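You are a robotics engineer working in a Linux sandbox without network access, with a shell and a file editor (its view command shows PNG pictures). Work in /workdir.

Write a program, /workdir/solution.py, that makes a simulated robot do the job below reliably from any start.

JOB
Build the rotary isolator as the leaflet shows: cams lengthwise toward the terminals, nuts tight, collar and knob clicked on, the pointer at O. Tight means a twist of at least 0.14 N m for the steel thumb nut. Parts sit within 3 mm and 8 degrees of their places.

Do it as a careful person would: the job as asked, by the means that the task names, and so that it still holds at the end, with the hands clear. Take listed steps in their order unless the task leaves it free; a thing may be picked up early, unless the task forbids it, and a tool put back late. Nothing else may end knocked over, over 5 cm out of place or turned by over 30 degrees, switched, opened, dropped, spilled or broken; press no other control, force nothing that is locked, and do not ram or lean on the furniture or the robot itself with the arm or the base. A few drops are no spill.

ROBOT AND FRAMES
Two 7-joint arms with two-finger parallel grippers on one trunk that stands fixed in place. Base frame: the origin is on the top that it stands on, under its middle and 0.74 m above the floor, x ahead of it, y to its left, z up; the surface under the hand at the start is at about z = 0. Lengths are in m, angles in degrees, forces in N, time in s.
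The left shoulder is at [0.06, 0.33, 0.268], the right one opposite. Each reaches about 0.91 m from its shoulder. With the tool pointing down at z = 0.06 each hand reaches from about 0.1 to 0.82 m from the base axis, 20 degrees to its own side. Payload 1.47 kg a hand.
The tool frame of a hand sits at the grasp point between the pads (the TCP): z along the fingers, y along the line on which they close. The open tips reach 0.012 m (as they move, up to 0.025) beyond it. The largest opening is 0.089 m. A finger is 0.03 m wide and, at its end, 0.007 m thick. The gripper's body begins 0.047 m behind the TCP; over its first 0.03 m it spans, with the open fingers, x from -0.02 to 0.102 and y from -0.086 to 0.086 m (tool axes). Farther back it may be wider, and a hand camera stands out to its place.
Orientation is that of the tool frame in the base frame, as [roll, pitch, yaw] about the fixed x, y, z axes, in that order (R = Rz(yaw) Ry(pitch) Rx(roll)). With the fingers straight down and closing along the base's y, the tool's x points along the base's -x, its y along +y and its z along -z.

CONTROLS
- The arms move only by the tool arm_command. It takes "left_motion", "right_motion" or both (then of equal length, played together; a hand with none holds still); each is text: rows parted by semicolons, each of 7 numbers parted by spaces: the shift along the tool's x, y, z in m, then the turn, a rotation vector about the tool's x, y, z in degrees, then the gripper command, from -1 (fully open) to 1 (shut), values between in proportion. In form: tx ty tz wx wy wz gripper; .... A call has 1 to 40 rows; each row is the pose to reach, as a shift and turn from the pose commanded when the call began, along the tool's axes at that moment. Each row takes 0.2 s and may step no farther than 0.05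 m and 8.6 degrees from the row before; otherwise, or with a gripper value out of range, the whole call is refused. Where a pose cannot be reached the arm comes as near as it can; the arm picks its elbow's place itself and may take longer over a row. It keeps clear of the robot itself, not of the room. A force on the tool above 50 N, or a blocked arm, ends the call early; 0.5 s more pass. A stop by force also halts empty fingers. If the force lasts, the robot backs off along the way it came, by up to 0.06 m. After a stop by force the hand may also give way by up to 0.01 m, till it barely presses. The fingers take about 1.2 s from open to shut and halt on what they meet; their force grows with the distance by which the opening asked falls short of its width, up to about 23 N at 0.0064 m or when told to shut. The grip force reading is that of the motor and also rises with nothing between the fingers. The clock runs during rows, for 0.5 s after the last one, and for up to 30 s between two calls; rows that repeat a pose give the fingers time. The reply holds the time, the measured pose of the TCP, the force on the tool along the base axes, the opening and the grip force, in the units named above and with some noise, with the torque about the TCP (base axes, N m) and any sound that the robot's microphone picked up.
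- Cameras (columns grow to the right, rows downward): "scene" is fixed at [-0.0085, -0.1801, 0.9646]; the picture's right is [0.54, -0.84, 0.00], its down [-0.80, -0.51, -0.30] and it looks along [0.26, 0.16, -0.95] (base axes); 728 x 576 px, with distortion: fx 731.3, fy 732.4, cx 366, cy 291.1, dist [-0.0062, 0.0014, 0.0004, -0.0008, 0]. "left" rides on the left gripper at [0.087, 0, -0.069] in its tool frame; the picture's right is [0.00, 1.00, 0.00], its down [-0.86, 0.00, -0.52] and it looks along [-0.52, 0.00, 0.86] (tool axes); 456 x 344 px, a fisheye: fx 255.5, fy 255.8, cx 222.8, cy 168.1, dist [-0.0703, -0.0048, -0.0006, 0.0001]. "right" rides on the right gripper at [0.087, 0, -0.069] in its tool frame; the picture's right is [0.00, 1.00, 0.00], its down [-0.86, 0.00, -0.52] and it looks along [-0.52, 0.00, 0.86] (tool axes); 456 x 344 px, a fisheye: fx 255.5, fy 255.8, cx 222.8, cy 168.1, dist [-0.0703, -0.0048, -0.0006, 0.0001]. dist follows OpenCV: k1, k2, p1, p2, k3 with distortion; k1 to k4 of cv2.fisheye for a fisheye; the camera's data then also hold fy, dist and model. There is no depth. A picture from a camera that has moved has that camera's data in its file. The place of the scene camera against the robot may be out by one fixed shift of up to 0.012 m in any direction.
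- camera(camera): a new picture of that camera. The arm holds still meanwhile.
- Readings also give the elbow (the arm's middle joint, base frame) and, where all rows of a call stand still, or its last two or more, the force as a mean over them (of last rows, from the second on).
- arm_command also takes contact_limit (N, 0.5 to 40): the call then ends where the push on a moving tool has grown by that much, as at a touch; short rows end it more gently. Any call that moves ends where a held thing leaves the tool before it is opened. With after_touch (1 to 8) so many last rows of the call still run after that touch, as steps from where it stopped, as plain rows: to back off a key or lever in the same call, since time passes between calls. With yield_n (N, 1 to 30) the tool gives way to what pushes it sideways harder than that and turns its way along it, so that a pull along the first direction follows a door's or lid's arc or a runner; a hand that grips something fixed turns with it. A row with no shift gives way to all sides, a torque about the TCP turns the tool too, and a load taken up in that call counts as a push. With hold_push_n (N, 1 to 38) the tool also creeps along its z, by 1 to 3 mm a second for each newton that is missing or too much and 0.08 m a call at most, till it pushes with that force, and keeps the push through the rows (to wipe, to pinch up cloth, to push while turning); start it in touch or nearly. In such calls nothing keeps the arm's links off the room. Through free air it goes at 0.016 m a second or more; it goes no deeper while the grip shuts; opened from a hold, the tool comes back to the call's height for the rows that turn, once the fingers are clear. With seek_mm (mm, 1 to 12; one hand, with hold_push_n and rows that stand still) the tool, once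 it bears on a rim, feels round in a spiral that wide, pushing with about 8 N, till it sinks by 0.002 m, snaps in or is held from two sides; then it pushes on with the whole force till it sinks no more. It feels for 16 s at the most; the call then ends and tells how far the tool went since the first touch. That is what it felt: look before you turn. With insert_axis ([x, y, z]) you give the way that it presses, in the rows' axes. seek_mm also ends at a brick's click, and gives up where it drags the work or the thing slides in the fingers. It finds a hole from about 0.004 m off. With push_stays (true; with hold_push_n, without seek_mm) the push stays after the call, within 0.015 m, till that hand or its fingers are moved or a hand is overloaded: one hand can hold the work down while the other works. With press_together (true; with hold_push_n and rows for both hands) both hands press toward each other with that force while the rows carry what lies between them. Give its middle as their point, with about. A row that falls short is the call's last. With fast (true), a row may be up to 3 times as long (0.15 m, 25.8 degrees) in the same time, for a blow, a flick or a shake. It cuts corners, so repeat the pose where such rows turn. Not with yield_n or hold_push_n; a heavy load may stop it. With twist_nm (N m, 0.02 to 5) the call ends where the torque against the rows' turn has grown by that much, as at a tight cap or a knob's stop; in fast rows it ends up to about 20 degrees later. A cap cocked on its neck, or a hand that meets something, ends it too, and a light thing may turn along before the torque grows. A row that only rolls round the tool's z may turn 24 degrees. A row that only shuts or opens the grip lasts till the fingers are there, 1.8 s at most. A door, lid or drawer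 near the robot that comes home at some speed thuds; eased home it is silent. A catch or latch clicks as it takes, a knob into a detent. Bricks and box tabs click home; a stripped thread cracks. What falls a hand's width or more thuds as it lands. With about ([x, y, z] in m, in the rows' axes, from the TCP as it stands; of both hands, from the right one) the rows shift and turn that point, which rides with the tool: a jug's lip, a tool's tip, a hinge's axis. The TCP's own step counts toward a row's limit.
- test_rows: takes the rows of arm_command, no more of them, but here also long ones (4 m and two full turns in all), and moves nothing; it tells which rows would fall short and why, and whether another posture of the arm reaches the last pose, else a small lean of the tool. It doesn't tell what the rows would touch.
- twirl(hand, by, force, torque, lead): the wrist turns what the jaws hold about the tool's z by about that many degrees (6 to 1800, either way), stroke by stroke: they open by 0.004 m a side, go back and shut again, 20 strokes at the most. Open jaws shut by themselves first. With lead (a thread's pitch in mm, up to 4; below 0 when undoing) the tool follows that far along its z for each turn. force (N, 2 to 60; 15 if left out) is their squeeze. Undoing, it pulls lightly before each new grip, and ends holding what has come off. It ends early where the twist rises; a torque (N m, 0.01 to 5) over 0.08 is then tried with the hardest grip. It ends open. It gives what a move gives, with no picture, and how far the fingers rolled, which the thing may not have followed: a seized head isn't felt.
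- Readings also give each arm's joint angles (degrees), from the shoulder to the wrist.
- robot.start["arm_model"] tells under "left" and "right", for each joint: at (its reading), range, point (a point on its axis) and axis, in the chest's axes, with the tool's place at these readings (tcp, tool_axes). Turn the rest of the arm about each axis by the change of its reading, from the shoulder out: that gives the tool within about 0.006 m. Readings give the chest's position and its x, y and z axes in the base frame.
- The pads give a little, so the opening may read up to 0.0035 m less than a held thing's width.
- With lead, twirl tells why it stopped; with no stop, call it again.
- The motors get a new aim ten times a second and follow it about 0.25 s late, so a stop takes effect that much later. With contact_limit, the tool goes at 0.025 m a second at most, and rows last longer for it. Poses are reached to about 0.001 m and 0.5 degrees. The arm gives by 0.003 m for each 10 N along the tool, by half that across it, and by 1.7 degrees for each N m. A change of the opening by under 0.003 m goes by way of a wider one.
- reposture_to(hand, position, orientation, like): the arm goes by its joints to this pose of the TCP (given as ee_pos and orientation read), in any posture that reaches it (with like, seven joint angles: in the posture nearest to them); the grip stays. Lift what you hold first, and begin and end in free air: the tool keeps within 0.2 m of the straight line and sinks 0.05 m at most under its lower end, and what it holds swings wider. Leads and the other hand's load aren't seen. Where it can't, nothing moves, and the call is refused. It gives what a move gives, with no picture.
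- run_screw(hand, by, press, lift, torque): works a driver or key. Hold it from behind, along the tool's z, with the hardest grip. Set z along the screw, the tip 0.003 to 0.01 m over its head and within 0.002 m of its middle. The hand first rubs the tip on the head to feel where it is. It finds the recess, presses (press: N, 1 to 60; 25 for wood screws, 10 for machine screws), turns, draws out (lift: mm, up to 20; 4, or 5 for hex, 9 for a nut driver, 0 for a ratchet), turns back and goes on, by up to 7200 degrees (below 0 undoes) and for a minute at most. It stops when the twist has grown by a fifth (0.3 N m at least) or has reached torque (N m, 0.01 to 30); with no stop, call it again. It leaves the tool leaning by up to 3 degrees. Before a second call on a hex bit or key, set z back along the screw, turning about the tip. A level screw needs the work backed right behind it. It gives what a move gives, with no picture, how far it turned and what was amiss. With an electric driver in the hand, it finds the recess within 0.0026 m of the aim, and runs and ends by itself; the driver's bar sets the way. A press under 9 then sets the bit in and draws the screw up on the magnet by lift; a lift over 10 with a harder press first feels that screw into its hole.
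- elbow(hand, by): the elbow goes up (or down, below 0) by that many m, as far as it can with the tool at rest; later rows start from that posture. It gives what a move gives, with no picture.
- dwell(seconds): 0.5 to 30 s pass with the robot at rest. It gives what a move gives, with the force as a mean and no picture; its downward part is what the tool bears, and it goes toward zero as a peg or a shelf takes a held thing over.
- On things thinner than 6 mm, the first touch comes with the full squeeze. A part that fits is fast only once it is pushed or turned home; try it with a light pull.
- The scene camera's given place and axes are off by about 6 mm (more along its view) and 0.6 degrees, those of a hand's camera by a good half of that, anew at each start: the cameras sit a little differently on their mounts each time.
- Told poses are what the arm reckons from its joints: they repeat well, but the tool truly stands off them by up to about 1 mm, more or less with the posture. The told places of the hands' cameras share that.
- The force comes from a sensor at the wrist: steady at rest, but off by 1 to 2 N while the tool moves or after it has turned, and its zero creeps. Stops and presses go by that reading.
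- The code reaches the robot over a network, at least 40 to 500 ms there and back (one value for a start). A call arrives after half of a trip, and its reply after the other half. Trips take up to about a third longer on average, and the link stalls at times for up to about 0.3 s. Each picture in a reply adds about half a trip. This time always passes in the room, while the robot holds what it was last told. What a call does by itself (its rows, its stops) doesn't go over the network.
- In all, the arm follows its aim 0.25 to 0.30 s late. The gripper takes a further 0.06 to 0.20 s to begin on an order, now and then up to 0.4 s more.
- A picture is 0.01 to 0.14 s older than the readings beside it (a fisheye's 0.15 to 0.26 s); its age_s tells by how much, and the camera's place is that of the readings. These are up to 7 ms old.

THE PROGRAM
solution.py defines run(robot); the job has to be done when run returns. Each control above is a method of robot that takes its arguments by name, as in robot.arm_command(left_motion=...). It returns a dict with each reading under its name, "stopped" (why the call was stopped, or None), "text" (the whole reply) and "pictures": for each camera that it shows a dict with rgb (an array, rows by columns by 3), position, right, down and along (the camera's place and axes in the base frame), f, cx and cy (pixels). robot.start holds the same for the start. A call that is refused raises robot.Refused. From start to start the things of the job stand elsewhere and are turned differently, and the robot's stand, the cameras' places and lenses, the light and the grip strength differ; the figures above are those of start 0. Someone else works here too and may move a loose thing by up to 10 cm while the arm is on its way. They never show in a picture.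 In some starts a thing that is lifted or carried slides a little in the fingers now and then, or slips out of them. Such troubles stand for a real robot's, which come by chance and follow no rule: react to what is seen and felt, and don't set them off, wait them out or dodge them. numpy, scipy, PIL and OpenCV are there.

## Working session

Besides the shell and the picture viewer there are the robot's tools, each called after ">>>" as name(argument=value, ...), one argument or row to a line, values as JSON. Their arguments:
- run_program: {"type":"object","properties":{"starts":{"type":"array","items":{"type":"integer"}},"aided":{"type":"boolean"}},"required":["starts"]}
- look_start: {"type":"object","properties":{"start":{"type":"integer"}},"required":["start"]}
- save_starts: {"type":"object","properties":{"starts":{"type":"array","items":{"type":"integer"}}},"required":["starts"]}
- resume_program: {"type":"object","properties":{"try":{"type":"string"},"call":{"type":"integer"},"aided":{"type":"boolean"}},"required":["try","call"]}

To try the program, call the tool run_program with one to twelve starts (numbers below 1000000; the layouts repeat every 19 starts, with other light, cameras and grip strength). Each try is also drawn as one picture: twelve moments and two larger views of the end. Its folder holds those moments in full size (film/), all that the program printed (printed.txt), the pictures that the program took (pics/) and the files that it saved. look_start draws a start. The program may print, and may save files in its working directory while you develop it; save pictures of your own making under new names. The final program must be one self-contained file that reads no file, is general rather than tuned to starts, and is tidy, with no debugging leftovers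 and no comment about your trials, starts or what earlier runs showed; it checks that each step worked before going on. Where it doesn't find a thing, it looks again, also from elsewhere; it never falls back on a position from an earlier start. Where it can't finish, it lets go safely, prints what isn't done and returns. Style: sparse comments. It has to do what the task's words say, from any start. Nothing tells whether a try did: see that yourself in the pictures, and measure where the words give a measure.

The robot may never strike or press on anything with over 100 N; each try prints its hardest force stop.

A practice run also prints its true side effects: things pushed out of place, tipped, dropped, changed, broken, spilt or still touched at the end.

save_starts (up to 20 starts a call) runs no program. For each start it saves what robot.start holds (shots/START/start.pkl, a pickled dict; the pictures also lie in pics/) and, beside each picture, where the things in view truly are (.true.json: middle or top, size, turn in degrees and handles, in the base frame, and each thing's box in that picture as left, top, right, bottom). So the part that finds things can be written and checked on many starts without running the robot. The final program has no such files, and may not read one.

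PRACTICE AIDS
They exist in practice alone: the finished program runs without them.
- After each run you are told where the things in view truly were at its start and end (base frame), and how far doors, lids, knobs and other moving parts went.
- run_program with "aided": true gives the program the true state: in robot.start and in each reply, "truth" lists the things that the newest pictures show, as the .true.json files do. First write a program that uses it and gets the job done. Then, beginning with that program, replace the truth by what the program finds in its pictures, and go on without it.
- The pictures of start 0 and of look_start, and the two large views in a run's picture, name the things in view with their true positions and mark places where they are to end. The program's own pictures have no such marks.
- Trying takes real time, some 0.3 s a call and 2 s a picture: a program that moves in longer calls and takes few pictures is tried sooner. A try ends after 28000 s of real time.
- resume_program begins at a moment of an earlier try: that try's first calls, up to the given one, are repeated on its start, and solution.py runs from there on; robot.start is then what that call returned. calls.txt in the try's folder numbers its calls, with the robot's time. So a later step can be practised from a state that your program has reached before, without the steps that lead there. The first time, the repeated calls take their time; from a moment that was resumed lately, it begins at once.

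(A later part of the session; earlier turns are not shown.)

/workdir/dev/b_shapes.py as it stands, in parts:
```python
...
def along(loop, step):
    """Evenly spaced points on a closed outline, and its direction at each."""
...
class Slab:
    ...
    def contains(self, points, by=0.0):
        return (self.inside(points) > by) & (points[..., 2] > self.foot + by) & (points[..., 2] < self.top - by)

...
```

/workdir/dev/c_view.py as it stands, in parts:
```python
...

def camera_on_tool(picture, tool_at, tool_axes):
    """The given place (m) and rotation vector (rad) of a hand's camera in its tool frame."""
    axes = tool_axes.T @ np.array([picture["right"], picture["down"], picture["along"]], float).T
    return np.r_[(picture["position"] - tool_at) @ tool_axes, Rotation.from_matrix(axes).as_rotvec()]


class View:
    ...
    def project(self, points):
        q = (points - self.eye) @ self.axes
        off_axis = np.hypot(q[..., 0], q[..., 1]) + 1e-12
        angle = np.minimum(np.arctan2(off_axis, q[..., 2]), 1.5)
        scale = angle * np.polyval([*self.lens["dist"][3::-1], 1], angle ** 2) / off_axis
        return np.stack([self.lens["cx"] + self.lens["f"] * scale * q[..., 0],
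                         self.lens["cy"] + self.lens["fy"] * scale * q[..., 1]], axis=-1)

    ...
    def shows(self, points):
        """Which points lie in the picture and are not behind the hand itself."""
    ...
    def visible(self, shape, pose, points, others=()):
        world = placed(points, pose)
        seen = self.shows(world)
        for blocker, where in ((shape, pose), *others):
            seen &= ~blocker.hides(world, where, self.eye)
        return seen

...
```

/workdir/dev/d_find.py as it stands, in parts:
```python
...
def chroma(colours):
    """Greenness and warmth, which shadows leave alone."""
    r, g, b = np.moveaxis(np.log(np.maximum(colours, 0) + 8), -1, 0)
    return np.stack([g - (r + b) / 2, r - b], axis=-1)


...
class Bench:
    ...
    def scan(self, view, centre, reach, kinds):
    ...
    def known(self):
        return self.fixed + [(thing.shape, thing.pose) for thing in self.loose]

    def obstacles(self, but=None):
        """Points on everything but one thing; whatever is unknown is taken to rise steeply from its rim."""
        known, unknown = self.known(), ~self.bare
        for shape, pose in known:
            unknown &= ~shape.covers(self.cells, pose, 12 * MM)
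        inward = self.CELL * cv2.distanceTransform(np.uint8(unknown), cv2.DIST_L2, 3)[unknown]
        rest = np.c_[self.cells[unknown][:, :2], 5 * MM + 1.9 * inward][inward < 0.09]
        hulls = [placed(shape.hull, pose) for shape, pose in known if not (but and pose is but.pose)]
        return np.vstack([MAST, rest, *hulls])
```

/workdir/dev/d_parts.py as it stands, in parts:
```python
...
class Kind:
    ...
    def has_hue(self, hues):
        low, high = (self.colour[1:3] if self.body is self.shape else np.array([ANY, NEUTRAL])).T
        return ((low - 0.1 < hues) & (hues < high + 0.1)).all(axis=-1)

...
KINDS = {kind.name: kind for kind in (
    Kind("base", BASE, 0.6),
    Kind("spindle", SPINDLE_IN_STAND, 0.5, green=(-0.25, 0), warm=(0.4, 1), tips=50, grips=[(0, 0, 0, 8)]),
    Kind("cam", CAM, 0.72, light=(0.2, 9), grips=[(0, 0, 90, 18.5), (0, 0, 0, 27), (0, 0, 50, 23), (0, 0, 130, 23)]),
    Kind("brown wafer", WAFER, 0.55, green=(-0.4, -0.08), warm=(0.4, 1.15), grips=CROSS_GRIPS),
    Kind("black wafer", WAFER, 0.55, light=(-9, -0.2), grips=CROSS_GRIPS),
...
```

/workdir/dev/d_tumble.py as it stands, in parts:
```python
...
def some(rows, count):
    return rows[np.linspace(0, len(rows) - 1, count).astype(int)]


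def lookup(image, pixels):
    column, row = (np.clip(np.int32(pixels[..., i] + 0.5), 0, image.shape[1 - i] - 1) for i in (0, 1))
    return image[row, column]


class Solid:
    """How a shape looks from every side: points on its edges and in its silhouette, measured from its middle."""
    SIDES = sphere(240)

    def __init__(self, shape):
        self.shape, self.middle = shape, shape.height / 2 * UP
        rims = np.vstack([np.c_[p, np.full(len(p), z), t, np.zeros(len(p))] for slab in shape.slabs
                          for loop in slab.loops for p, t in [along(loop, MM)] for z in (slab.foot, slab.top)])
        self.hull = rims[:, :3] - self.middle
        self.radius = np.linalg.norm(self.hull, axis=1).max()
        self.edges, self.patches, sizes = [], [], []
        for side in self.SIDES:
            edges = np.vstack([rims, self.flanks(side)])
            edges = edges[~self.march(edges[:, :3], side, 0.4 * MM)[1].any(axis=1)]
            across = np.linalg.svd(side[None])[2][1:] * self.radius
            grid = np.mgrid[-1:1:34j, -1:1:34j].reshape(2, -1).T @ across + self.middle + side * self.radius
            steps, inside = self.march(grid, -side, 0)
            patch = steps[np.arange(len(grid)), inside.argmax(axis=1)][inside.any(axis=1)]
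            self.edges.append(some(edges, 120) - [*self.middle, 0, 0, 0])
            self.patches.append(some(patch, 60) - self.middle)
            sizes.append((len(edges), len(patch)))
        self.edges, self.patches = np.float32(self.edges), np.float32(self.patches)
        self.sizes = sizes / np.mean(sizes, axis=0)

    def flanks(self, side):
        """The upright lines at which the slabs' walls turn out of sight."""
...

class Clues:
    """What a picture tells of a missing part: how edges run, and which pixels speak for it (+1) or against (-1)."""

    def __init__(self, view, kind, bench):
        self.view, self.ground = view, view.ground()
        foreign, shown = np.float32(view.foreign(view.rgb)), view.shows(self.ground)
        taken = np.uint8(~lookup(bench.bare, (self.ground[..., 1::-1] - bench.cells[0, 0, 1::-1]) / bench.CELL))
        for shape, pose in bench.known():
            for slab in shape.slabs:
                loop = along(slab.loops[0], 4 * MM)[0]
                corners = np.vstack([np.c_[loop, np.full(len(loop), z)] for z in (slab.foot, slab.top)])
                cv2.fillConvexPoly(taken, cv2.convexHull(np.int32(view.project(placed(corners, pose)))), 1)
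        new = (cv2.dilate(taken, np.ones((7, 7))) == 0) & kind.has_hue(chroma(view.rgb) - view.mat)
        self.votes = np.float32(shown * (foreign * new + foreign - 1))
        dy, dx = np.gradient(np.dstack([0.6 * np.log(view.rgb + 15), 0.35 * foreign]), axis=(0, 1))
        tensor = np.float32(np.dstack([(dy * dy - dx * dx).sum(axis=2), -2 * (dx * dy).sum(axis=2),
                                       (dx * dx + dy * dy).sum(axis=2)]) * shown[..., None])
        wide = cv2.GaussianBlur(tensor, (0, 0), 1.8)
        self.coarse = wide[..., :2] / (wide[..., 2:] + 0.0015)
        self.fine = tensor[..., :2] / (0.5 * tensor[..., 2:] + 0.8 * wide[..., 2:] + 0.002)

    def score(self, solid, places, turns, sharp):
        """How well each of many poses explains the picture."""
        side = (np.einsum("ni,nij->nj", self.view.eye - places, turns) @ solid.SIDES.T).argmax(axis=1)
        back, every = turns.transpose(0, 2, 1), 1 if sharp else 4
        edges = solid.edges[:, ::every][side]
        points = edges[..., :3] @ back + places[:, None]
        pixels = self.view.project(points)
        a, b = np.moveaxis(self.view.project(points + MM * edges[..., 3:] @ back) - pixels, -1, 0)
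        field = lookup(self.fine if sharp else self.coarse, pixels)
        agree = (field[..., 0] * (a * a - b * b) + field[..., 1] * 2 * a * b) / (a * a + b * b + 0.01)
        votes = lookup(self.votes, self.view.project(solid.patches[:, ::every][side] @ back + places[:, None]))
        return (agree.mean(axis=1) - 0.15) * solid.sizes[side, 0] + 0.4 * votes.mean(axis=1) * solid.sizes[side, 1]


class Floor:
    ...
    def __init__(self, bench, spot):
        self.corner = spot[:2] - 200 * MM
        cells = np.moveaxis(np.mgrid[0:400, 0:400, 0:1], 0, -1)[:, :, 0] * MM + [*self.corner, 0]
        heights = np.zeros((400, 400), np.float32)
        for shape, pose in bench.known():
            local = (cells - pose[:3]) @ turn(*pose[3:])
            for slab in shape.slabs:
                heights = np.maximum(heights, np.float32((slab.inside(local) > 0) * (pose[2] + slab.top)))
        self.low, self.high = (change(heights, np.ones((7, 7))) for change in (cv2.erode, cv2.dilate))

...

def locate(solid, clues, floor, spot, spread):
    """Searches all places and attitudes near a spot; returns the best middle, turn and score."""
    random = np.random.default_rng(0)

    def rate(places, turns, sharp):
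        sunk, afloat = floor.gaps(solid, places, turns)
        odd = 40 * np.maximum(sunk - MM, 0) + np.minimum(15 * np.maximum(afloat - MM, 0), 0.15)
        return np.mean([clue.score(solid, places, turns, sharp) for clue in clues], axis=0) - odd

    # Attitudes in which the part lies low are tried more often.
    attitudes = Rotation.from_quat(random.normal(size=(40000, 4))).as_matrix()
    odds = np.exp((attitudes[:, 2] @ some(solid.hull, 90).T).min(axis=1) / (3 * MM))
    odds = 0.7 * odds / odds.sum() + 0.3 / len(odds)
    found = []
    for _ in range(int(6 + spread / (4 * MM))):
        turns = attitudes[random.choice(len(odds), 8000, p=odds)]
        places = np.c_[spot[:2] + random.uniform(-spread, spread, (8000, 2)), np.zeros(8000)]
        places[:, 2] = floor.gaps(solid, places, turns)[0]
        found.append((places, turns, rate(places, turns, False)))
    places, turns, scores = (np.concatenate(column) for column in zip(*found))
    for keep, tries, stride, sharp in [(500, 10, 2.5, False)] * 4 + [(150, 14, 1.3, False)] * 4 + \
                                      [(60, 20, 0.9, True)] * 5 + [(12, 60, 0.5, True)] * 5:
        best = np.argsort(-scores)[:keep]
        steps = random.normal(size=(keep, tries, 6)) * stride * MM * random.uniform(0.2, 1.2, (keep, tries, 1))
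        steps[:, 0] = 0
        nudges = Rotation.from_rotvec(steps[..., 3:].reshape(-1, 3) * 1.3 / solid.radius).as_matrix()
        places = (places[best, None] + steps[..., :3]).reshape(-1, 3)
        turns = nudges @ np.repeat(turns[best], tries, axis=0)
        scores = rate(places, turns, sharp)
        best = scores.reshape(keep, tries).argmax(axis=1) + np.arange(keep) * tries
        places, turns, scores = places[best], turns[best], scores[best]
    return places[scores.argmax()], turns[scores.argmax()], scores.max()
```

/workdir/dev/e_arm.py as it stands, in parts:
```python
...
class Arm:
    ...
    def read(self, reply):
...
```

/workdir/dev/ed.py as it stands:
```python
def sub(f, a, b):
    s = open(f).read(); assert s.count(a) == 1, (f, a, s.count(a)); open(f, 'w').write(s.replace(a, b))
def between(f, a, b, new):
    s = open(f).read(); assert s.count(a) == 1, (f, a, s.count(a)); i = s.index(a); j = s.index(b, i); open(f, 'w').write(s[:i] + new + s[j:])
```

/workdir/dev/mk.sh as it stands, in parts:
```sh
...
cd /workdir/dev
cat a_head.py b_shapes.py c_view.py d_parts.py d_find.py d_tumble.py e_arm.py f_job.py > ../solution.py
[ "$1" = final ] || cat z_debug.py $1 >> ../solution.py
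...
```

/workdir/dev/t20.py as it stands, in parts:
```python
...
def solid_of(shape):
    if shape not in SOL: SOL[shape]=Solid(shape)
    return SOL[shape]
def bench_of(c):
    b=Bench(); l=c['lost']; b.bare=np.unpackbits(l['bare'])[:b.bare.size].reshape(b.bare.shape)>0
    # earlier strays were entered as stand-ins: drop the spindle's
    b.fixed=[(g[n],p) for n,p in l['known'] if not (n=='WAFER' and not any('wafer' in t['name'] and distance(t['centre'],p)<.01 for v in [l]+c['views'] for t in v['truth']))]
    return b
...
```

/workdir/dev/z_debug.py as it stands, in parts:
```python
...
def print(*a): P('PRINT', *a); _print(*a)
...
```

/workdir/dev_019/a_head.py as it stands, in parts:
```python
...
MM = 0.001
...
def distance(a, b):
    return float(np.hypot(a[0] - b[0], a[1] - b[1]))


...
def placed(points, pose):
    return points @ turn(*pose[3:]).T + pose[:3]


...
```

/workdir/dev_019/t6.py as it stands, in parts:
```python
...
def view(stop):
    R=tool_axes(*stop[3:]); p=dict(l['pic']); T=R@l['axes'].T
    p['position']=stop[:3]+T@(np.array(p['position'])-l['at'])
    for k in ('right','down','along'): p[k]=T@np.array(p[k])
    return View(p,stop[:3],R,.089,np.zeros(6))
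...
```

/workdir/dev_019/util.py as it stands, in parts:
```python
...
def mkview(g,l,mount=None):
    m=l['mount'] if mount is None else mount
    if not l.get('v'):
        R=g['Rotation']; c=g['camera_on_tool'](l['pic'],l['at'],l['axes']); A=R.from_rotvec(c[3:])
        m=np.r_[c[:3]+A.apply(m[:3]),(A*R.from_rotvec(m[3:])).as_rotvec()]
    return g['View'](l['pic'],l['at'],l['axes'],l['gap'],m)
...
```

View /workdir/v/c.png

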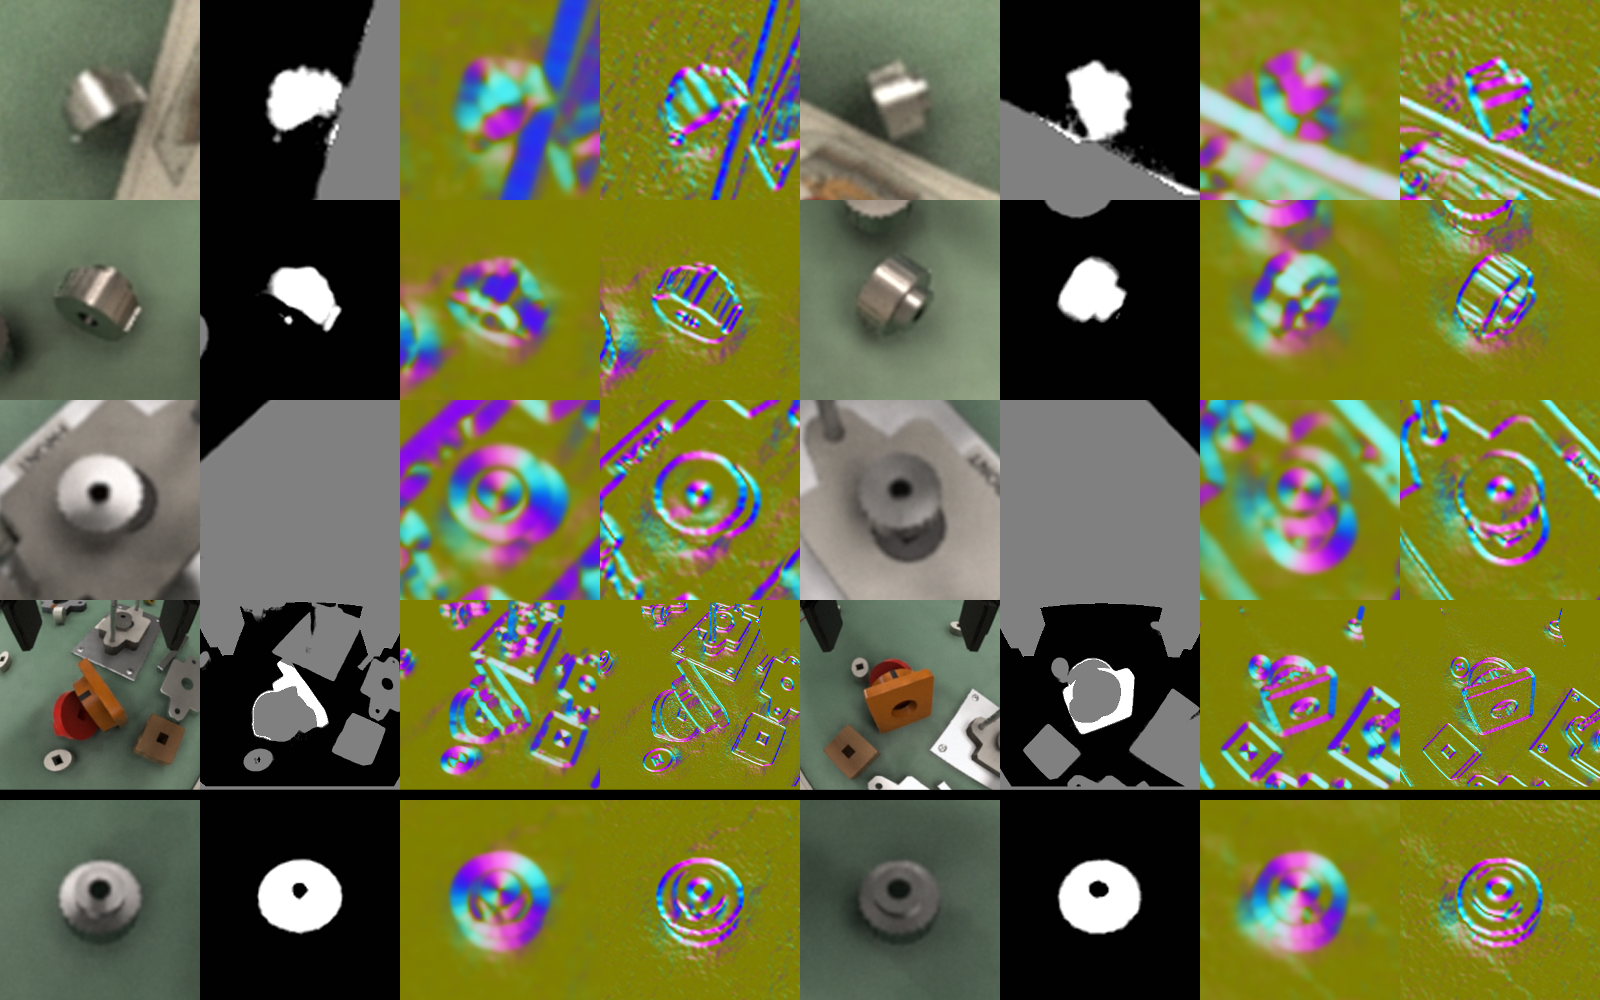

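```bash
cd /workdir/dev; python3 - <<'E'
from ed import *
f='d_tumble.py'
sub(f,'''        self.edges, self.patches, sizes = [], [], []
''','''        cloud = np.mgrid[-1:1:61j, -1:1:61j, -1:1:61j].reshape(3, -1).T * self.radius
        self.core = some(cloud[np.any([slab.contains(cloud + self.middle, MM) for slab in shape.slabs], axis=0)], 61)
        self.edges, self.patches, sizes = [], [], []
''')
sub(f,'''        self.votes = np.float32(shown * (foreign * new + foreign - 1))
''','''        # Steel mirrors the mat, but darker.
        light, mat = view.rgb[..., 1], np.float32((1 - foreign) * shown)
        usual = cv2.blur(light * mat, (91, 91)) / (cv2.blur(mat, (91, 91)) + 1e-3)
        self.votes = np.float32(shown * foreign * new - mat * np.clip((light / (usual + 1) - 0.65) / 0.25, 0, 1))
''')
between(f,'        self.low, self.high =','def locate','''        self.heights, self.around = heights, cv2.dilate(heights, np.ones((7, 7)))

    def above(self, heights, points, places, turns):
        points = points @ turns.transpose(0, 2, 1) + places[:, None]
        return points[..., 2] - lookup(heights, (points[..., 1::-1] - self.corner[::-1]) / MM)

    def oddness(self, solid, places, turns):
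        """A penalty for poses that sink into the mat or into things, or that float."""
        lowest = places[:, 2] + (turns[:, 2] @ solid.hull.T).min(axis=1)
        afloat = np.minimum(lowest, self.above(self.around, some(solid.hull, 90), places, turns).min(axis=1))
        sunk = (self.above(self.heights, solid.core, places, turns) < 0).mean(axis=1)
        return sunk + 60 * np.maximum(-lowest - 0.7 * MM, 0) + np.clip(30 * (afloat - 0.7 * MM), 0, 0.15)


''')
s=open(f).read(); s=s[:s.index('def locate')]+'''def locate(solid, clues, floor, spot, spread):
    """Searches all places and attitudes near a spot; returns the best middle, turn and score."""
    random = np.random.default_rng(0)

    def rate(places, turns, sharp):
        seen = np.mean([clue.score(solid, places, turns, sharp) for clue in clues], axis=0)
        return seen - floor.oddness(solid, places, turns)

    # Attitudes in which the part lies low are tried more often.
    attitudes = Rotation.from_quat(random.normal(size=(40000, 4))).as_matrix()
    depths = -(attitudes[:, 2] @ solid.hull.T).min(axis=1)
    odds = np.exp(-depths / (3 * MM))
    odds = 0.7 * odds / odds.sum() + 0.3 / len(odds)
    found = []
    for _ in range(int(8 + (spread / (10 * MM)) ** 2)):
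        chosen = random.choice(len(odds), 8000, p=odds)
        turns, places = attitudes[chosen], np.c_[spot[:2] + random.uniform(-spread, spread, (8000, 2)), depths[chosen]]
        places[:, 2] += np.maximum(0, MM - floor.above(floor.heights, solid.core, places, turns).min(axis=1))
        found.append((places, turns, rate(places, turns, False)))
    places, turns, scores = (np.concatenate(column) for column in zip(*found))
    for keep, tries, stride, sharp in ([(1200, 8, 2.5, False)] * 4 + [(500, 12, 1.3, False)] * 4
                                       + [(250, 12, 1.0, True)] * 5 + [(25, 60, 0.6, True)] * 6):
        order = np.argsort(-scores)[:20000]
        cells = np.rint(np.c_[places / (0.3 * solid.radius), 3 * turns[:, :, 2]])[order]
        best = order[np.sort(np.unique(cells, axis=0, return_index=True)[1])[:keep]]
        steps = random.normal(size=(len(best), tries, 6)) * stride * MM * random.uniform(0.2, 1.2, (len(best), tries, 1))
        steps[:, 0] = 0
        nudges = Rotation.from_rotvec(steps[..., 3:].reshape(-1, 3) * 1.3 / solid.radius).as_matrix()
        places = (places[best, None] + steps[..., :3]).reshape(-1, 3)
        turns = nudges @ np.repeat(turns[best], tries, axis=0)
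        scores = rate(places, turns, sharp)
        best = scores.reshape(-1, tries).argmax(axis=1) + np.arange(len(best)) * tries
        places, turns, scores = places[best], turns[best], scores[best]
    return places[scores.argmax()], turns[scores.argmax()], scores.max()


'''; open(f,'w').write(s)
E
export OMP_NUM_THREADS=1 OPENBLAS_NUM_THREADS=1; time python3 t20.py
```

```text
21 black wafer  n3 true tilt  10 z 13 | tilt 169 err [0.2 0.8 0.1] score 0.87   (1+4 s)
 8 brown wafer  n3 true tilt   9 z 14 | tilt 172 err [-0.4  0.4  1.5] score 1.03   (0+4 s)
13 bush         n3 true tilt   0 z  8 | tilt  11 err [-1.1 -0.8  1.3] score 0.66   (0+3 s)
14 bush         n3 true tilt  67 z 10 | tilt  66 err [-0.4 -0.1  0. ] score 0.77   (0+3 s)
25 bush         n3 true tilt   0 z  8 | tilt   6 err [-0.4  0.1  1. ] score 0.91   (0+3 s)
26 bush         n3 true tilt  67 z 10 | tilt  66 err [-0.3  0.3  1.1] score 0.74   (0+4 s)
38 bush         n3 true tilt   0 z  8 | tilt   3 err [-0.   0.2  0.4] score 0.84   (0+3 s)
39 bush         n3 true tilt  90 z 11 | tilt  90 err [-0.5  0.6  0. ] score 0.67   (0+3 s)
49 bush         n3 true tilt   0 z 28 | tilt  13 err [-0.8  1.4  1.6] score 0.47   (0+4 s)
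57 bush         n3 true tilt   0 z  8 | tilt  11 err [-0.9 -0.5  0.6] score 0.75   (0+4 s)
66 bush         n3 true tilt   0 z  8 | tilt   1 err [-0.1 -0.2  0.9] score 0.93   (0+4 s)
 3 cam          n3 true tilt   0 z  7 | tilt 179 err [-0.6  0.   1. ] score 0.96   (0+3 s)
 4 cam          n2 true tilt   0 z  7 | tilt   3 err [-0.3 -0.1  0.8] score 1.02   (0+2 s)
 7 cam          n3 true tilt   0 z 11 | tilt 177 err [ 0.3 -0.4  0.6] score 0.58   (0+4 s)
 9 cam          n3 true tilt   0 z  7 | tilt   2 err [0.3 0.2 0.9] score 0.99   (0+3 s)
10 cam          n2 true tilt  90 z 23 | tilt  91 err [-0.5  0.1  1.1] score 0.65   (0+3 s)
15 cam          n3 true tilt   0 z  7 | tilt 179 err [-0.1 -0.7  0.9] score 1.00   (0+3 s)
16 cam          n3 true tilt 180 z  7 | tilt 178 err [-0.5 -0.7  1.2] score 0.81   (0+3 s)
20 cam          n3 true tilt   0 z  7 | tilt   2 err [-0.7 -0.4  1.1] score 0.92   (0+3 s)
22 cam          n3 true tilt 180 z  7 | tilt   3 err [ 0.1 -0.8  1.3] score 0.94   (0+3 s)
27 cam          n3 true tilt  90 z 13 | tilt  89 err [ 0.3 -0.2  1.2] score 0.73   (0+4 s)
32 cam          n3 true tilt  90 z  9 | tilt  89 err [-0.6 -0.1  0.6] score 0.77   (0+4 s)
34 cam          n3 true tilt  90 z  9 | tilt  79 err [-1.9  0.1  1.9] score 0.82   (0+3 s)
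40 cam          n3 true tilt   0 z 27 | tilt   3 err [-0.   0.1 -0.6] score 0.60   (0+3 s)
43 cam          n3 true tilt   0 z  7 | tilt   1 err [ 0.   0.2 -0.2] score 1.01   (0+3 s)
44 cam          n3 true tilt   0 z  7 | tilt 178 err [ 0.2 -0.2  0.5] score 0.97   (0+3 s)
45 cam          n3 true tilt   0 z  7 | tilt  26 err [ 1.9 -0.   4.3] score 0.26  BAD (0+4 s)
46 cam          n3 true tilt  90 z  9 | tilt  90 err [ 0.4 -0.   0.5] score 0.93   (0+3 s)
50 cam          n2 true tilt  90 z  9 | tilt  92 err [-0.7  0.7  1.6] score 0.77   (0+3 s)
53 cam          n3 true tilt 180 z  7 | tilt 178 err [-0.5  0.5  0.7] score 0.96   (0+3 s)
54 cam          n3 true tilt  10 z  9 | tilt 170 err [-0.7 -0.8  0.3] score 0.92   (0+3 s)
62 cam          n3 true tilt 180 z  7 | tilt 178 err [0.4 0.4 0. ] score 0.97   (0+4 s)
63 cam          n3 true tilt   0 z  7 | tilt   3 err [1.  1.  0.6] score 0.93   (0+4 s)
67 cam          n3 true tilt   0 z 27 | tilt   1 err [ 0.1 -0.2  0.2] score 0.58   (0+3 s)
72 cam          n3 true tilt   0 z  7 | tilt 178 err [ 0.4  0.6 -0.1] score 0.92   (0+3 s)
73 cam          n2 true tilt  90 z  9 | tilt  80 err [-1.5  0.3  1.6] score 0.81   (0+3 s)
 6 collar       n3 true tilt  14 z 17 | tilt  12 err [-1.2 -0.2 -1.3] score 1.13   (1+4 s)
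18 collar       n3 true tilt 180 z 11 | tilt 179 err [-0.2 -0.6  1.3] score 0.85   (0+4 s)
29 collar       n3 true tilt 104 z 27 | tilt 106 err [ 0.2 -0.4  0.4] score 0.47   (0+4 s)
59 collar       n3 true tilt  90 z 28 | tilt  90 err [0.7 0.4 0.7] score 0.62   (0+4 s)
69 collar       n3 true tilt  27 z 22 | tilt  26 err [ 0.6 -0.6  1. ] score 0.81   (0+4 s)
33 grey wafer   n3 true tilt  10 z 13 | tilt 170 err [-0.1  0.3  1.2] score 0.99   (1+4 s)
 5 knob         n3 true tilt 130 z 15 | tilt 129 err [-0.5  0.1  0.8] score 0.90   (1+4 s)
17 knob         n2 true tilt 130 z 15 | tilt 130 err [-0.2 -0.3 -0.2] score 0.83   (0+3 s)
28 knob         n2 true tilt 130 z 15 | tilt 130 err [-0.6 -0.9  2.1] score 0.73   (0+3 s)
41 knob         n2 true tilt 122 z 17 | tilt 124 err [ 0.4 -1.1  0.7] score 0.71   (1+3 s)
51 knob         n3 true tilt 130 z 15 | tilt 129 err [0.  0.8 0.2] score 0.86   (0+4 s)
58 knob         n2 true tilt  37 z 25 | tilt  36 err [1.8 0.1 0.6] score 0.84   (0+3 s)
68 knob         n3 true tilt 180 z 16 | tilt 178 err [0.2 0.  0.2] score 0.79   (0+4 s)
 1 nut          n3 true tilt   0 z  7 | tilt   6 err [ 0.1 -0.8  0.5] score 0.76   (0+3 s)
 2 nut          n2 true tilt   0 z  7 | tilt  18 err [ 0.7 -0.9  1.7] score 0.69  BAD (0+3 s)
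12 nut          n3 true tilt   0 z 27 | tilt  87 err [27.2 -1.3  2.8] score 0.31  BAD (0+4 s)
19 nut          n3 true tilt  90 z 11 | tilt 134 err [ 1.2 -2.   2. ] score 0.44  BAD (0+3 s)
24 nut          n3 true tilt   0 z 27 | tilt  17 err [-1.2 -1.9  1. ] score 0.35  BAD (0+4 s)
30 nut          n3 true tilt   0 z  7 | tilt   3 err [-0.3 -0.2  0.6] score 0.77   (0+3 s)
31 nut          n3 true tilt 180 z  7 | tilt 177 err [ 0.  -0.1  0.8] score 0.86   (0+3 s)
37 nut          n3 true tilt  90 z 11 | tilt  89 err [ 0.4  0.2 -0.2] score 0.40   (0+3 s)
42 nut          n3 true tilt 180 z  7 | tilt 175 err [0.7 0.7 1.6] score 0.93   (0+3 s)
52 nut          n3 true tilt   0 z 42 | tilt  86 err [ 28.  -16.5 -29.3] score 0.19  BAD (0+4 s)
56 nut          n3 true tilt 180 z  7 | tilt 175 err [-0.2  0.9  0.4] score 0.81   (0+3 s)
60 nut          n3 true tilt   0 z  7 | tilt   3 err [0.1 0.6 0.4] score 0.77   (0+4 s)
61 nut          n3 true tilt  90 z 11 | tilt  90 err [-0.3  0.   1. ] score 0.34   (0+4 s)
65 nut          n3 true tilt 180 z  7 | tilt 179 err [-0.3  0.6  0.5] score 0.83   (0+3 s)
70 nut          n3 true tilt   0 z  7 | tilt   6 err [-1.1 -0.2  0.4] score 0.74   (0+3 s)
71 nut          n3 true tilt  90 z 11 | tilt  90 err [-0.2  0.8  0.9] score 0.42   (0+4 s)
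 0 spindle      n3 true tilt  93 z  6 | tilt  93 err [-0.7 -0.6  1.3] score 1.07   (1+4 s)
11 spindle      n3 true tilt  94 z  8 | tilt  91 err [ 0.5 -0.3 -0.8] score 0.57   (0+4 s)
23 spindle      n3 true tilt  90 z  4 | tilt  90 err [0.4 0.3 1.6] score 0.87   (0+4 s)
36 spindle      n3 true tilt  90 z  4 | tilt  94 err [0.7 1.1 2.7] score 1.02   (0+4 s)
48 spindle      n3 true tilt  90 z  4 | tilt  89 err [ 0.4 -0.   0.9] score 0.97   (0+4 s)
55 spindle      n3 true tilt  85 z  8 | tilt  81 err [0.5 0.8 3.6] score 0.64   (0+4 s)
64 spindle      n3 true tilt  90 z  4 | tilt  90 err [-0.2 -0.2  1.5] score 0.93   (0+4 s)
35 top plate    n3 true tilt 142 z 20 | tilt  39 err [-0.5 -0.9  0. ] score 0.74   (1+5 s)
47 top plate    n3 true tilt 171 z  9 | tilt 172 err [0.6 0.8 0.8] score 1.12   (0+4 s)
real	2m16.996s
user	4m23.002s
sys	0m6.011s
```

View /workdir/v/a.png

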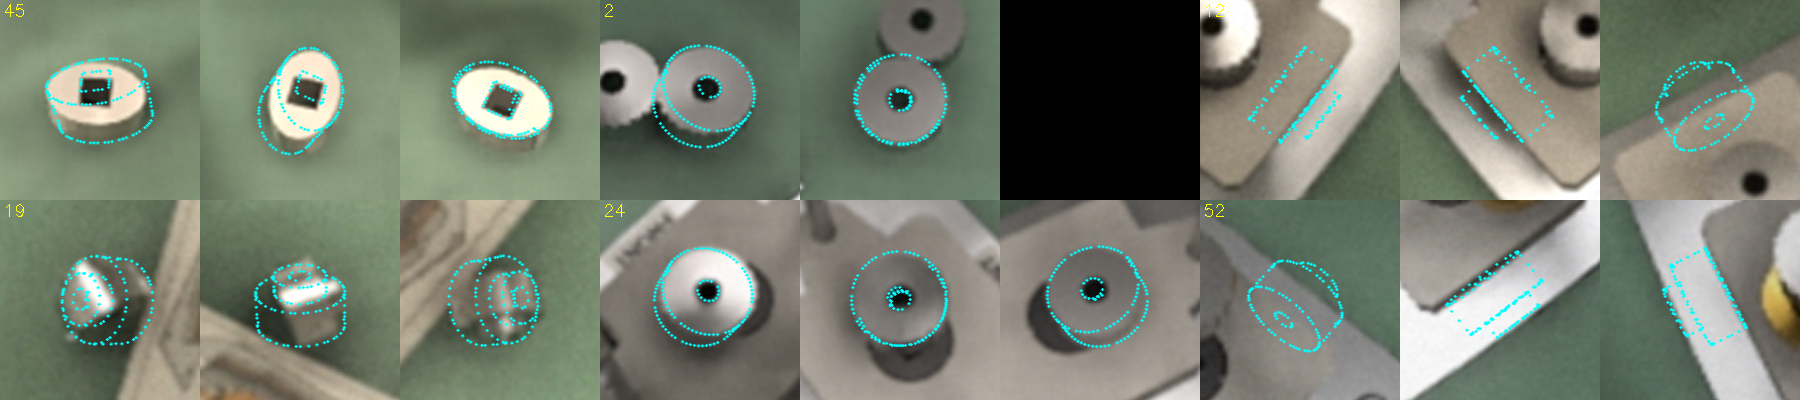

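```bash
cd /workdir/dev; python3 - <<'E'
from ed import *
f='d_tumble.py'
between(f,'class Clues:','    def score(self','''class Clues:
    """What a picture tells of a missing part: how edges run, and which pixels speak for it (+1) or against (-1)."""

    def __init__(self, view, kind, bench):
        self.view, self.ground = view, view.ground()
        self.shown = view.shows(self.ground)
        foreign = np.float32(view.foreign(view.rgb))
        areas, lines = bench.sketch(view, self.ground)
        new = kind.has_hue(chroma(view.rgb) - view.mat) & ~areas
        # Steel mirrors the mat, but darker.
        light, mat = view.rgb[..., 1], np.float32((1 - foreign) * self.shown)
        usual = cv2.blur(light * mat, (91, 91)) / (cv2.blur(mat, (91, 91)) + 1e-3)
        self.votes = np.float32(self.shown * foreign * new - mat * np.clip((light / (usual + 1) - 0.65) / 0.25, 0, 1))
        dy, dx = np.gradient(np.dstack([0.6 * np.log(view.rgb + 15), 0.35 * foreign]), axis=(0, 1))
        tensor = np.float32(np.dstack([(dy * dy - dx * dx).sum(axis=2), -2 * (dx * dy).sum(axis=2),
                                       (dx * dx + dy * dy).sum(axis=2)]) * (self.shown & ~lines)[..., None])
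        wide = cv2.GaussianBlur(tensor, (0, 0), 1.8)
        self.coarse = wide[..., :2] / (wide[..., 2:] + 0.0015)
        self.fine = tensor[..., :2] / (0.5 * tensor[..., 2:] + 0.8 * wide[..., 2:] + 0.002)

    def spots(self, solid, near):
        """Where something of about the right size and colour has turned up, likeliest first."""
        eye, found = self.view.eye, []
        blots = cv2.morphologyEx(np.uint8(self.votes > 0.6), cv2.MORPH_OPEN, np.ones((3, 3)))
        _, _, sizes, centres = cv2.connectedComponentsWithStats(blots)
        for pixels, ground in zip(sizes[1:, cv2.CC_STAT_AREA], lookup(self.ground, centres[1:])):
            spot = ground + (eye - ground) * 10 * MM / eye[2]
            share = pixels * (np.linalg.norm(spot - eye) / self.view.lens["f"]) ** 2 / solid.area
            if 0.15 < share < 3 and distance(spot, eye) < 1.3 * eye[2]:
                found.append((abs(np.log(share)) + 4 * distance(spot, near), spot))
        return [spot for _, spot in sorted(found, key=lambda entry: entry[0])]

''')
sub(f,'''        self.sizes = sizes / np.mean(sizes, axis=0)
''','''        self.sizes = sizes / np.mean(sizes, axis=0)
        self.area = np.mean(sizes, axis=0)[1] * (2 * self.radius / 33) ** 2
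''')
sub(f,'''    def oddness(self''','''    def clear(self, places, eye):
        """Whether the line of sight to each place is free."""
        sight = places[:, None] + np.linspace(0.04, 0.45, 12)[:, None] * (eye - places)[:, None]
        return (self.above(self.heights, sight) > 0).mean(axis=1) > 0.9

    def oddness(self''')
sub(f,'''    def above(self, heights, points, places, turns):
        points = points @ turns.transpose(0, 2, 1) + places[:, None]
''','''    def above(self, heights, points):
''')
sub(f,'self.above(self.around, some(solid.hull, 90), places, turns)','self.above(self.around, posed(some(solid.hull, 90), places, turns))')
sub(f,'self.above(self.heights, solid.core, places, turns) < 0','self.above(self.heights, posed(solid.core, places, turns)) < 0')
sub(f,'floor.above(floor.heights, solid.core, places, turns)','floor.above(floor.heights, posed(solid.core, places, turns))')
sub(f,'''def lookup(''','''def posed(points, places, turns):
    return points @ turns.transpose(0, 2, 1) + places[:, None]


def lookup(''')
between(f,'        back, every =','        return (agree','''        every = 1 if sharp else 4
        edges = solid.edges[:, ::every][side]
        pixels = self.view.project(posed(edges[..., :3], places, turns))
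        a, b = np.moveaxis(self.view.project(posed(edges[..., :3] + MM * edges[..., 3:], places, turns)) - pixels, -1, 0)
        field = lookup(self.fine if sharp else self.coarse, pixels)
        agree = (field[..., 0] * (a * a - b * b) + field[..., 1] * 2 * a * b) / (a * a + b * b + 0.01)
        votes = lookup(self.votes, self.view.project(posed(solid.patches[:, ::every][side], places, turns)))
''')
sub(f,'''        seen = np.mean([clue.score(solid, places, turns, sharp) for clue in clues], axis=0)
        return seen - floor.oddness(solid, places, turns)
''','''        seen = np.array([floor.clear(places, c.view.eye) & lookup(c.shown, c.view.project(places)) for c in clues])
        total = (seen * [clue.score(solid, places, turns, sharp) for clue in clues]).sum(axis=0)
        return total / np.maximum(seen.sum(axis=0), 2) - floor.oddness(solid, places, turns)
''')
sub('d_find.py','''    def obstacles(self, but=None):''','''    def sketch(self, view, ground):
        """The pixels that known things account for: all that they cover, and their edges."""
        areas = np.uint8(~lookup(self.bare, (ground[..., 1::-1] - self.cells[0, 0, 1::-1]) / self.CELL))
        lines = np.zeros_like(areas)
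        for shape, pose in self.known():
            for slab in shape.slabs:
                loop = along(slab.loops[0], 4 * MM)[0]
                corners = np.vstack([np.c_[loop, np.full(len(loop), z)] for z in (slab.foot, slab.top)])
                cv2.fillConvexPoly(areas, cv2.convexHull(np.int32(view.project(placed(corners, pose)))), 1)
            rims = shape.points[view.visible(shape, pose, shape.points, self.fixed)]
            for pixel in np.int32(view.project(placed(rims, pose)) + 0.5).tolist():
                cv2.circle(lines, pixel, 2, 1, -1)
        return cv2.dilate(areas, np.ones((7, 7))) > 0, lines > 0

    def obstacles(self, but=None):''')
s=open(f).read(); i=s.index('def lookup('); j=s.index('class Solid'); fn=s[i:j]; open(f,'w').write(s[:i]+s[j:])
sub('c_view.py','def camera_on_tool',fn+'def camera_on_tool')
E
cat > t22.py <<'E'
from t20 import *
for i,c in enumerate(C):
    k=KINDS[c['name']]; b=bench_of(c); v=mkview(g,c['lost']); b.scan(v,v.eye,0.02,[])
    sp=Clues(v,k,b).spots(solid_of(k.body),c['lost']['drop']); t=np.array(c['lost']['target']['centre'])
    d=[int(1000*distance(s,t)) for s in sp]
    if not d or d[0]>10 or len(d)>1: print(i,c['name'],'z %.0f'%(1000*t[2]),'shown',v.shows(t[None])[0],'%.2f'%(distance(t,v.eye)/v.eye[2]),d)
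E
export OMP_NUM_THREADS=1 OPENBLAS_NUM_THREADS=1; python3 t22.py; time python3 t20.py | awk '/BAD/||/score 0.[0-5]/'
```

```text
1 nut z 7 shown True 0.44 [1, 118]
2 nut z 7 shown True 0.47 [121, 4, 85]
3 cam z 7 shown True 0.37 [0, 177, 238]
4 cam z 7 shown True 0.58 [0, 245, 154, 114]
7 cam z 11 shown True 0.36 [61]
9 cam z 7 shown True 0.58 [2, 137]
10 cam z 23 shown True 0.48 [117, 15]
11 spindle z 8 shown True 0.42 [16]
12 nut z 27 shown True 0.31 [76]
15 cam z 7 shown True 0.46 [0, 55]
16 cam z 7 shown True 0.31 [8, 272]
19 nut z 11 shown True 0.55 [166, 214, 3]
20 cam z 7 shown False 1.00 [348]
21 black wafer z 13 shown True 0.07 [25, 27, 169]
22 cam z 7 shown True 0.46 [1, 43]
24 nut z 27 shown True 0.34 [82]
27 cam z 13 shown True 0.71 [172, 6]
29 collar z 27 shown True 0.64 [19]
30 nut z 7 shown True 0.55 [0, 220]
31 nut z 7 shown True 0.31 [1, 300]
32 cam z 9 shown True 0.57 [2, 184, 297, 187]
34 cam z 9 shown True 0.13 [1, 57, 31]
35 top plate z 20 shown True 0.74 [142, 14, 83]
37 nut z 11 shown True 0.82 [122, 9]
40 cam z 27 shown True 0.36 [78]
42 nut z 7 shown False 1.28 [213]
43 cam z 7 shown True 0.90 [223, 0]
44 cam z 7 shown True 0.54 [0, 163]
45 cam z 7 shown True 0.77 [175, 98, 89, 75]
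46 cam z 9 shown True 0.34 [1, 154]
47 top plate z 9 shown True 0.53 [17]
48 spindle z 4 shown True 0.81 [25]
49 bush z 28 shown True 0.36 []
50 cam z 9 shown True 0.39 [1, 137]
51 knob z 15 shown False 1.45 []
52 nut z 42 shown True 0.35 [150]
53 cam z 7 shown True 0.54 [0, 260, 87]
54 cam z 9 shown True 0.40 [2, 203, 209]
55 spindle z 8 shown True 0.17 [20]
56 nut z 7 shown True 0.77 [2, 438]
60 nut z 7 shown True 0.45 [1, 39, 144]
61 nut z 11 shown True 0.15 [1, 159]
62 cam z 7 shown True 0.59 [0, 129]
63 cam z 7 shown True 0.67 [0, 155]
65 nut z 7 shown True 0.64 [2, 146]
67 cam z 27 shown True 0.36 [60]
69 collar z 22 shown True 0.38 [12]
70 nut z 7 shown True 0.62 [1, 217]
72 cam z 7 shown True 0.51 [0, 130]
73 cam z 9 shown True 0.66 [1, 159]
49 bush         n3 true tilt   0 z 28 | tilt  14 err [-1.3  1.   1.1] score 0.42   (0+5 s)
57 bush         n3 true tilt   0 z  8 | tilt  17 err [-1.3 -0.9  0.8] score 0.71  BAD (0+4 s)
 7 cam          n3 true tilt   0 z 11 | tilt 176 err [ 0.3 -0.4  0.5] score 0.51   (0+6 s)
10 cam          n2 true tilt  90 z 23 | tilt  92 err [-0.   0.   1.6] score 0.50   (0+5 s)
40 cam          n3 true tilt   0 z 27 | tilt   1 err [ 0.4  0.1 -0.3] score 0.52   (0+5 s)
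45 cam          n3 true tilt   0 z  7 | tilt  30 err [-1.8  0.5  9.3] score 0.20  BAD (0+5 s)
67 cam          n3 true tilt   0 z 27 | tilt 176 err [-0.3 -0.3  0.4] score 0.50   (0+5 s)
29 collar       n3 true tilt 104 z 27 | tilt 104 err [-0.3 -0.3  1.7] score 0.45   (0+6 s)
59 collar       n3 true tilt  90 z 28 | tilt  89 err [0.9 0.2 1.1] score 0.58   (0+6 s)
 2 nut          n2 true tilt   0 z  7 | tilt  17 err [ 0.6 -0.7  1.7] score 0.66  BAD (0+4 s)
12 nut          n3 true tilt   0 z 27 | tilt  14 err [-0.9  0.5  1.4] score 0.24   (0+5 s)
19 nut          n3 true tilt  90 z 11 | tilt 129 err [ 1.1 -2.4  1.4] score 0.45  BAD (0+5 s)
24 nut          n3 true tilt   0 z 27 | tilt  14 err [-1.1  0.4  1.8] score 0.32   (0+4 s)
37 nut          n3 true tilt  90 z 11 | tilt  89 err [ 0.4  0.2 -0.2] score 0.40   (0+4 s)
52 nut          n3 true tilt   0 z 42 | tilt  23 err [  7.6   5.5 -13.5] score 0.10  BAD (0+5 s)
61 nut          n3 true tilt  90 z 11 | tilt  89 err [-0.4  0.   0.8] score 0.33   (0+5 s)
71 nut          n3 true tilt  90 z 11 | tilt  90 err [-0.2  0.8  0.9] score 0.42   (0+5 s)
11 spindle      n3 true tilt  94 z  8 | tilt  86 err [-0.  -0.2 -0.1] score 0.56   (0+5 s)
real	3m6.546s
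user	5m48.198s
sys	0m6.542s
```

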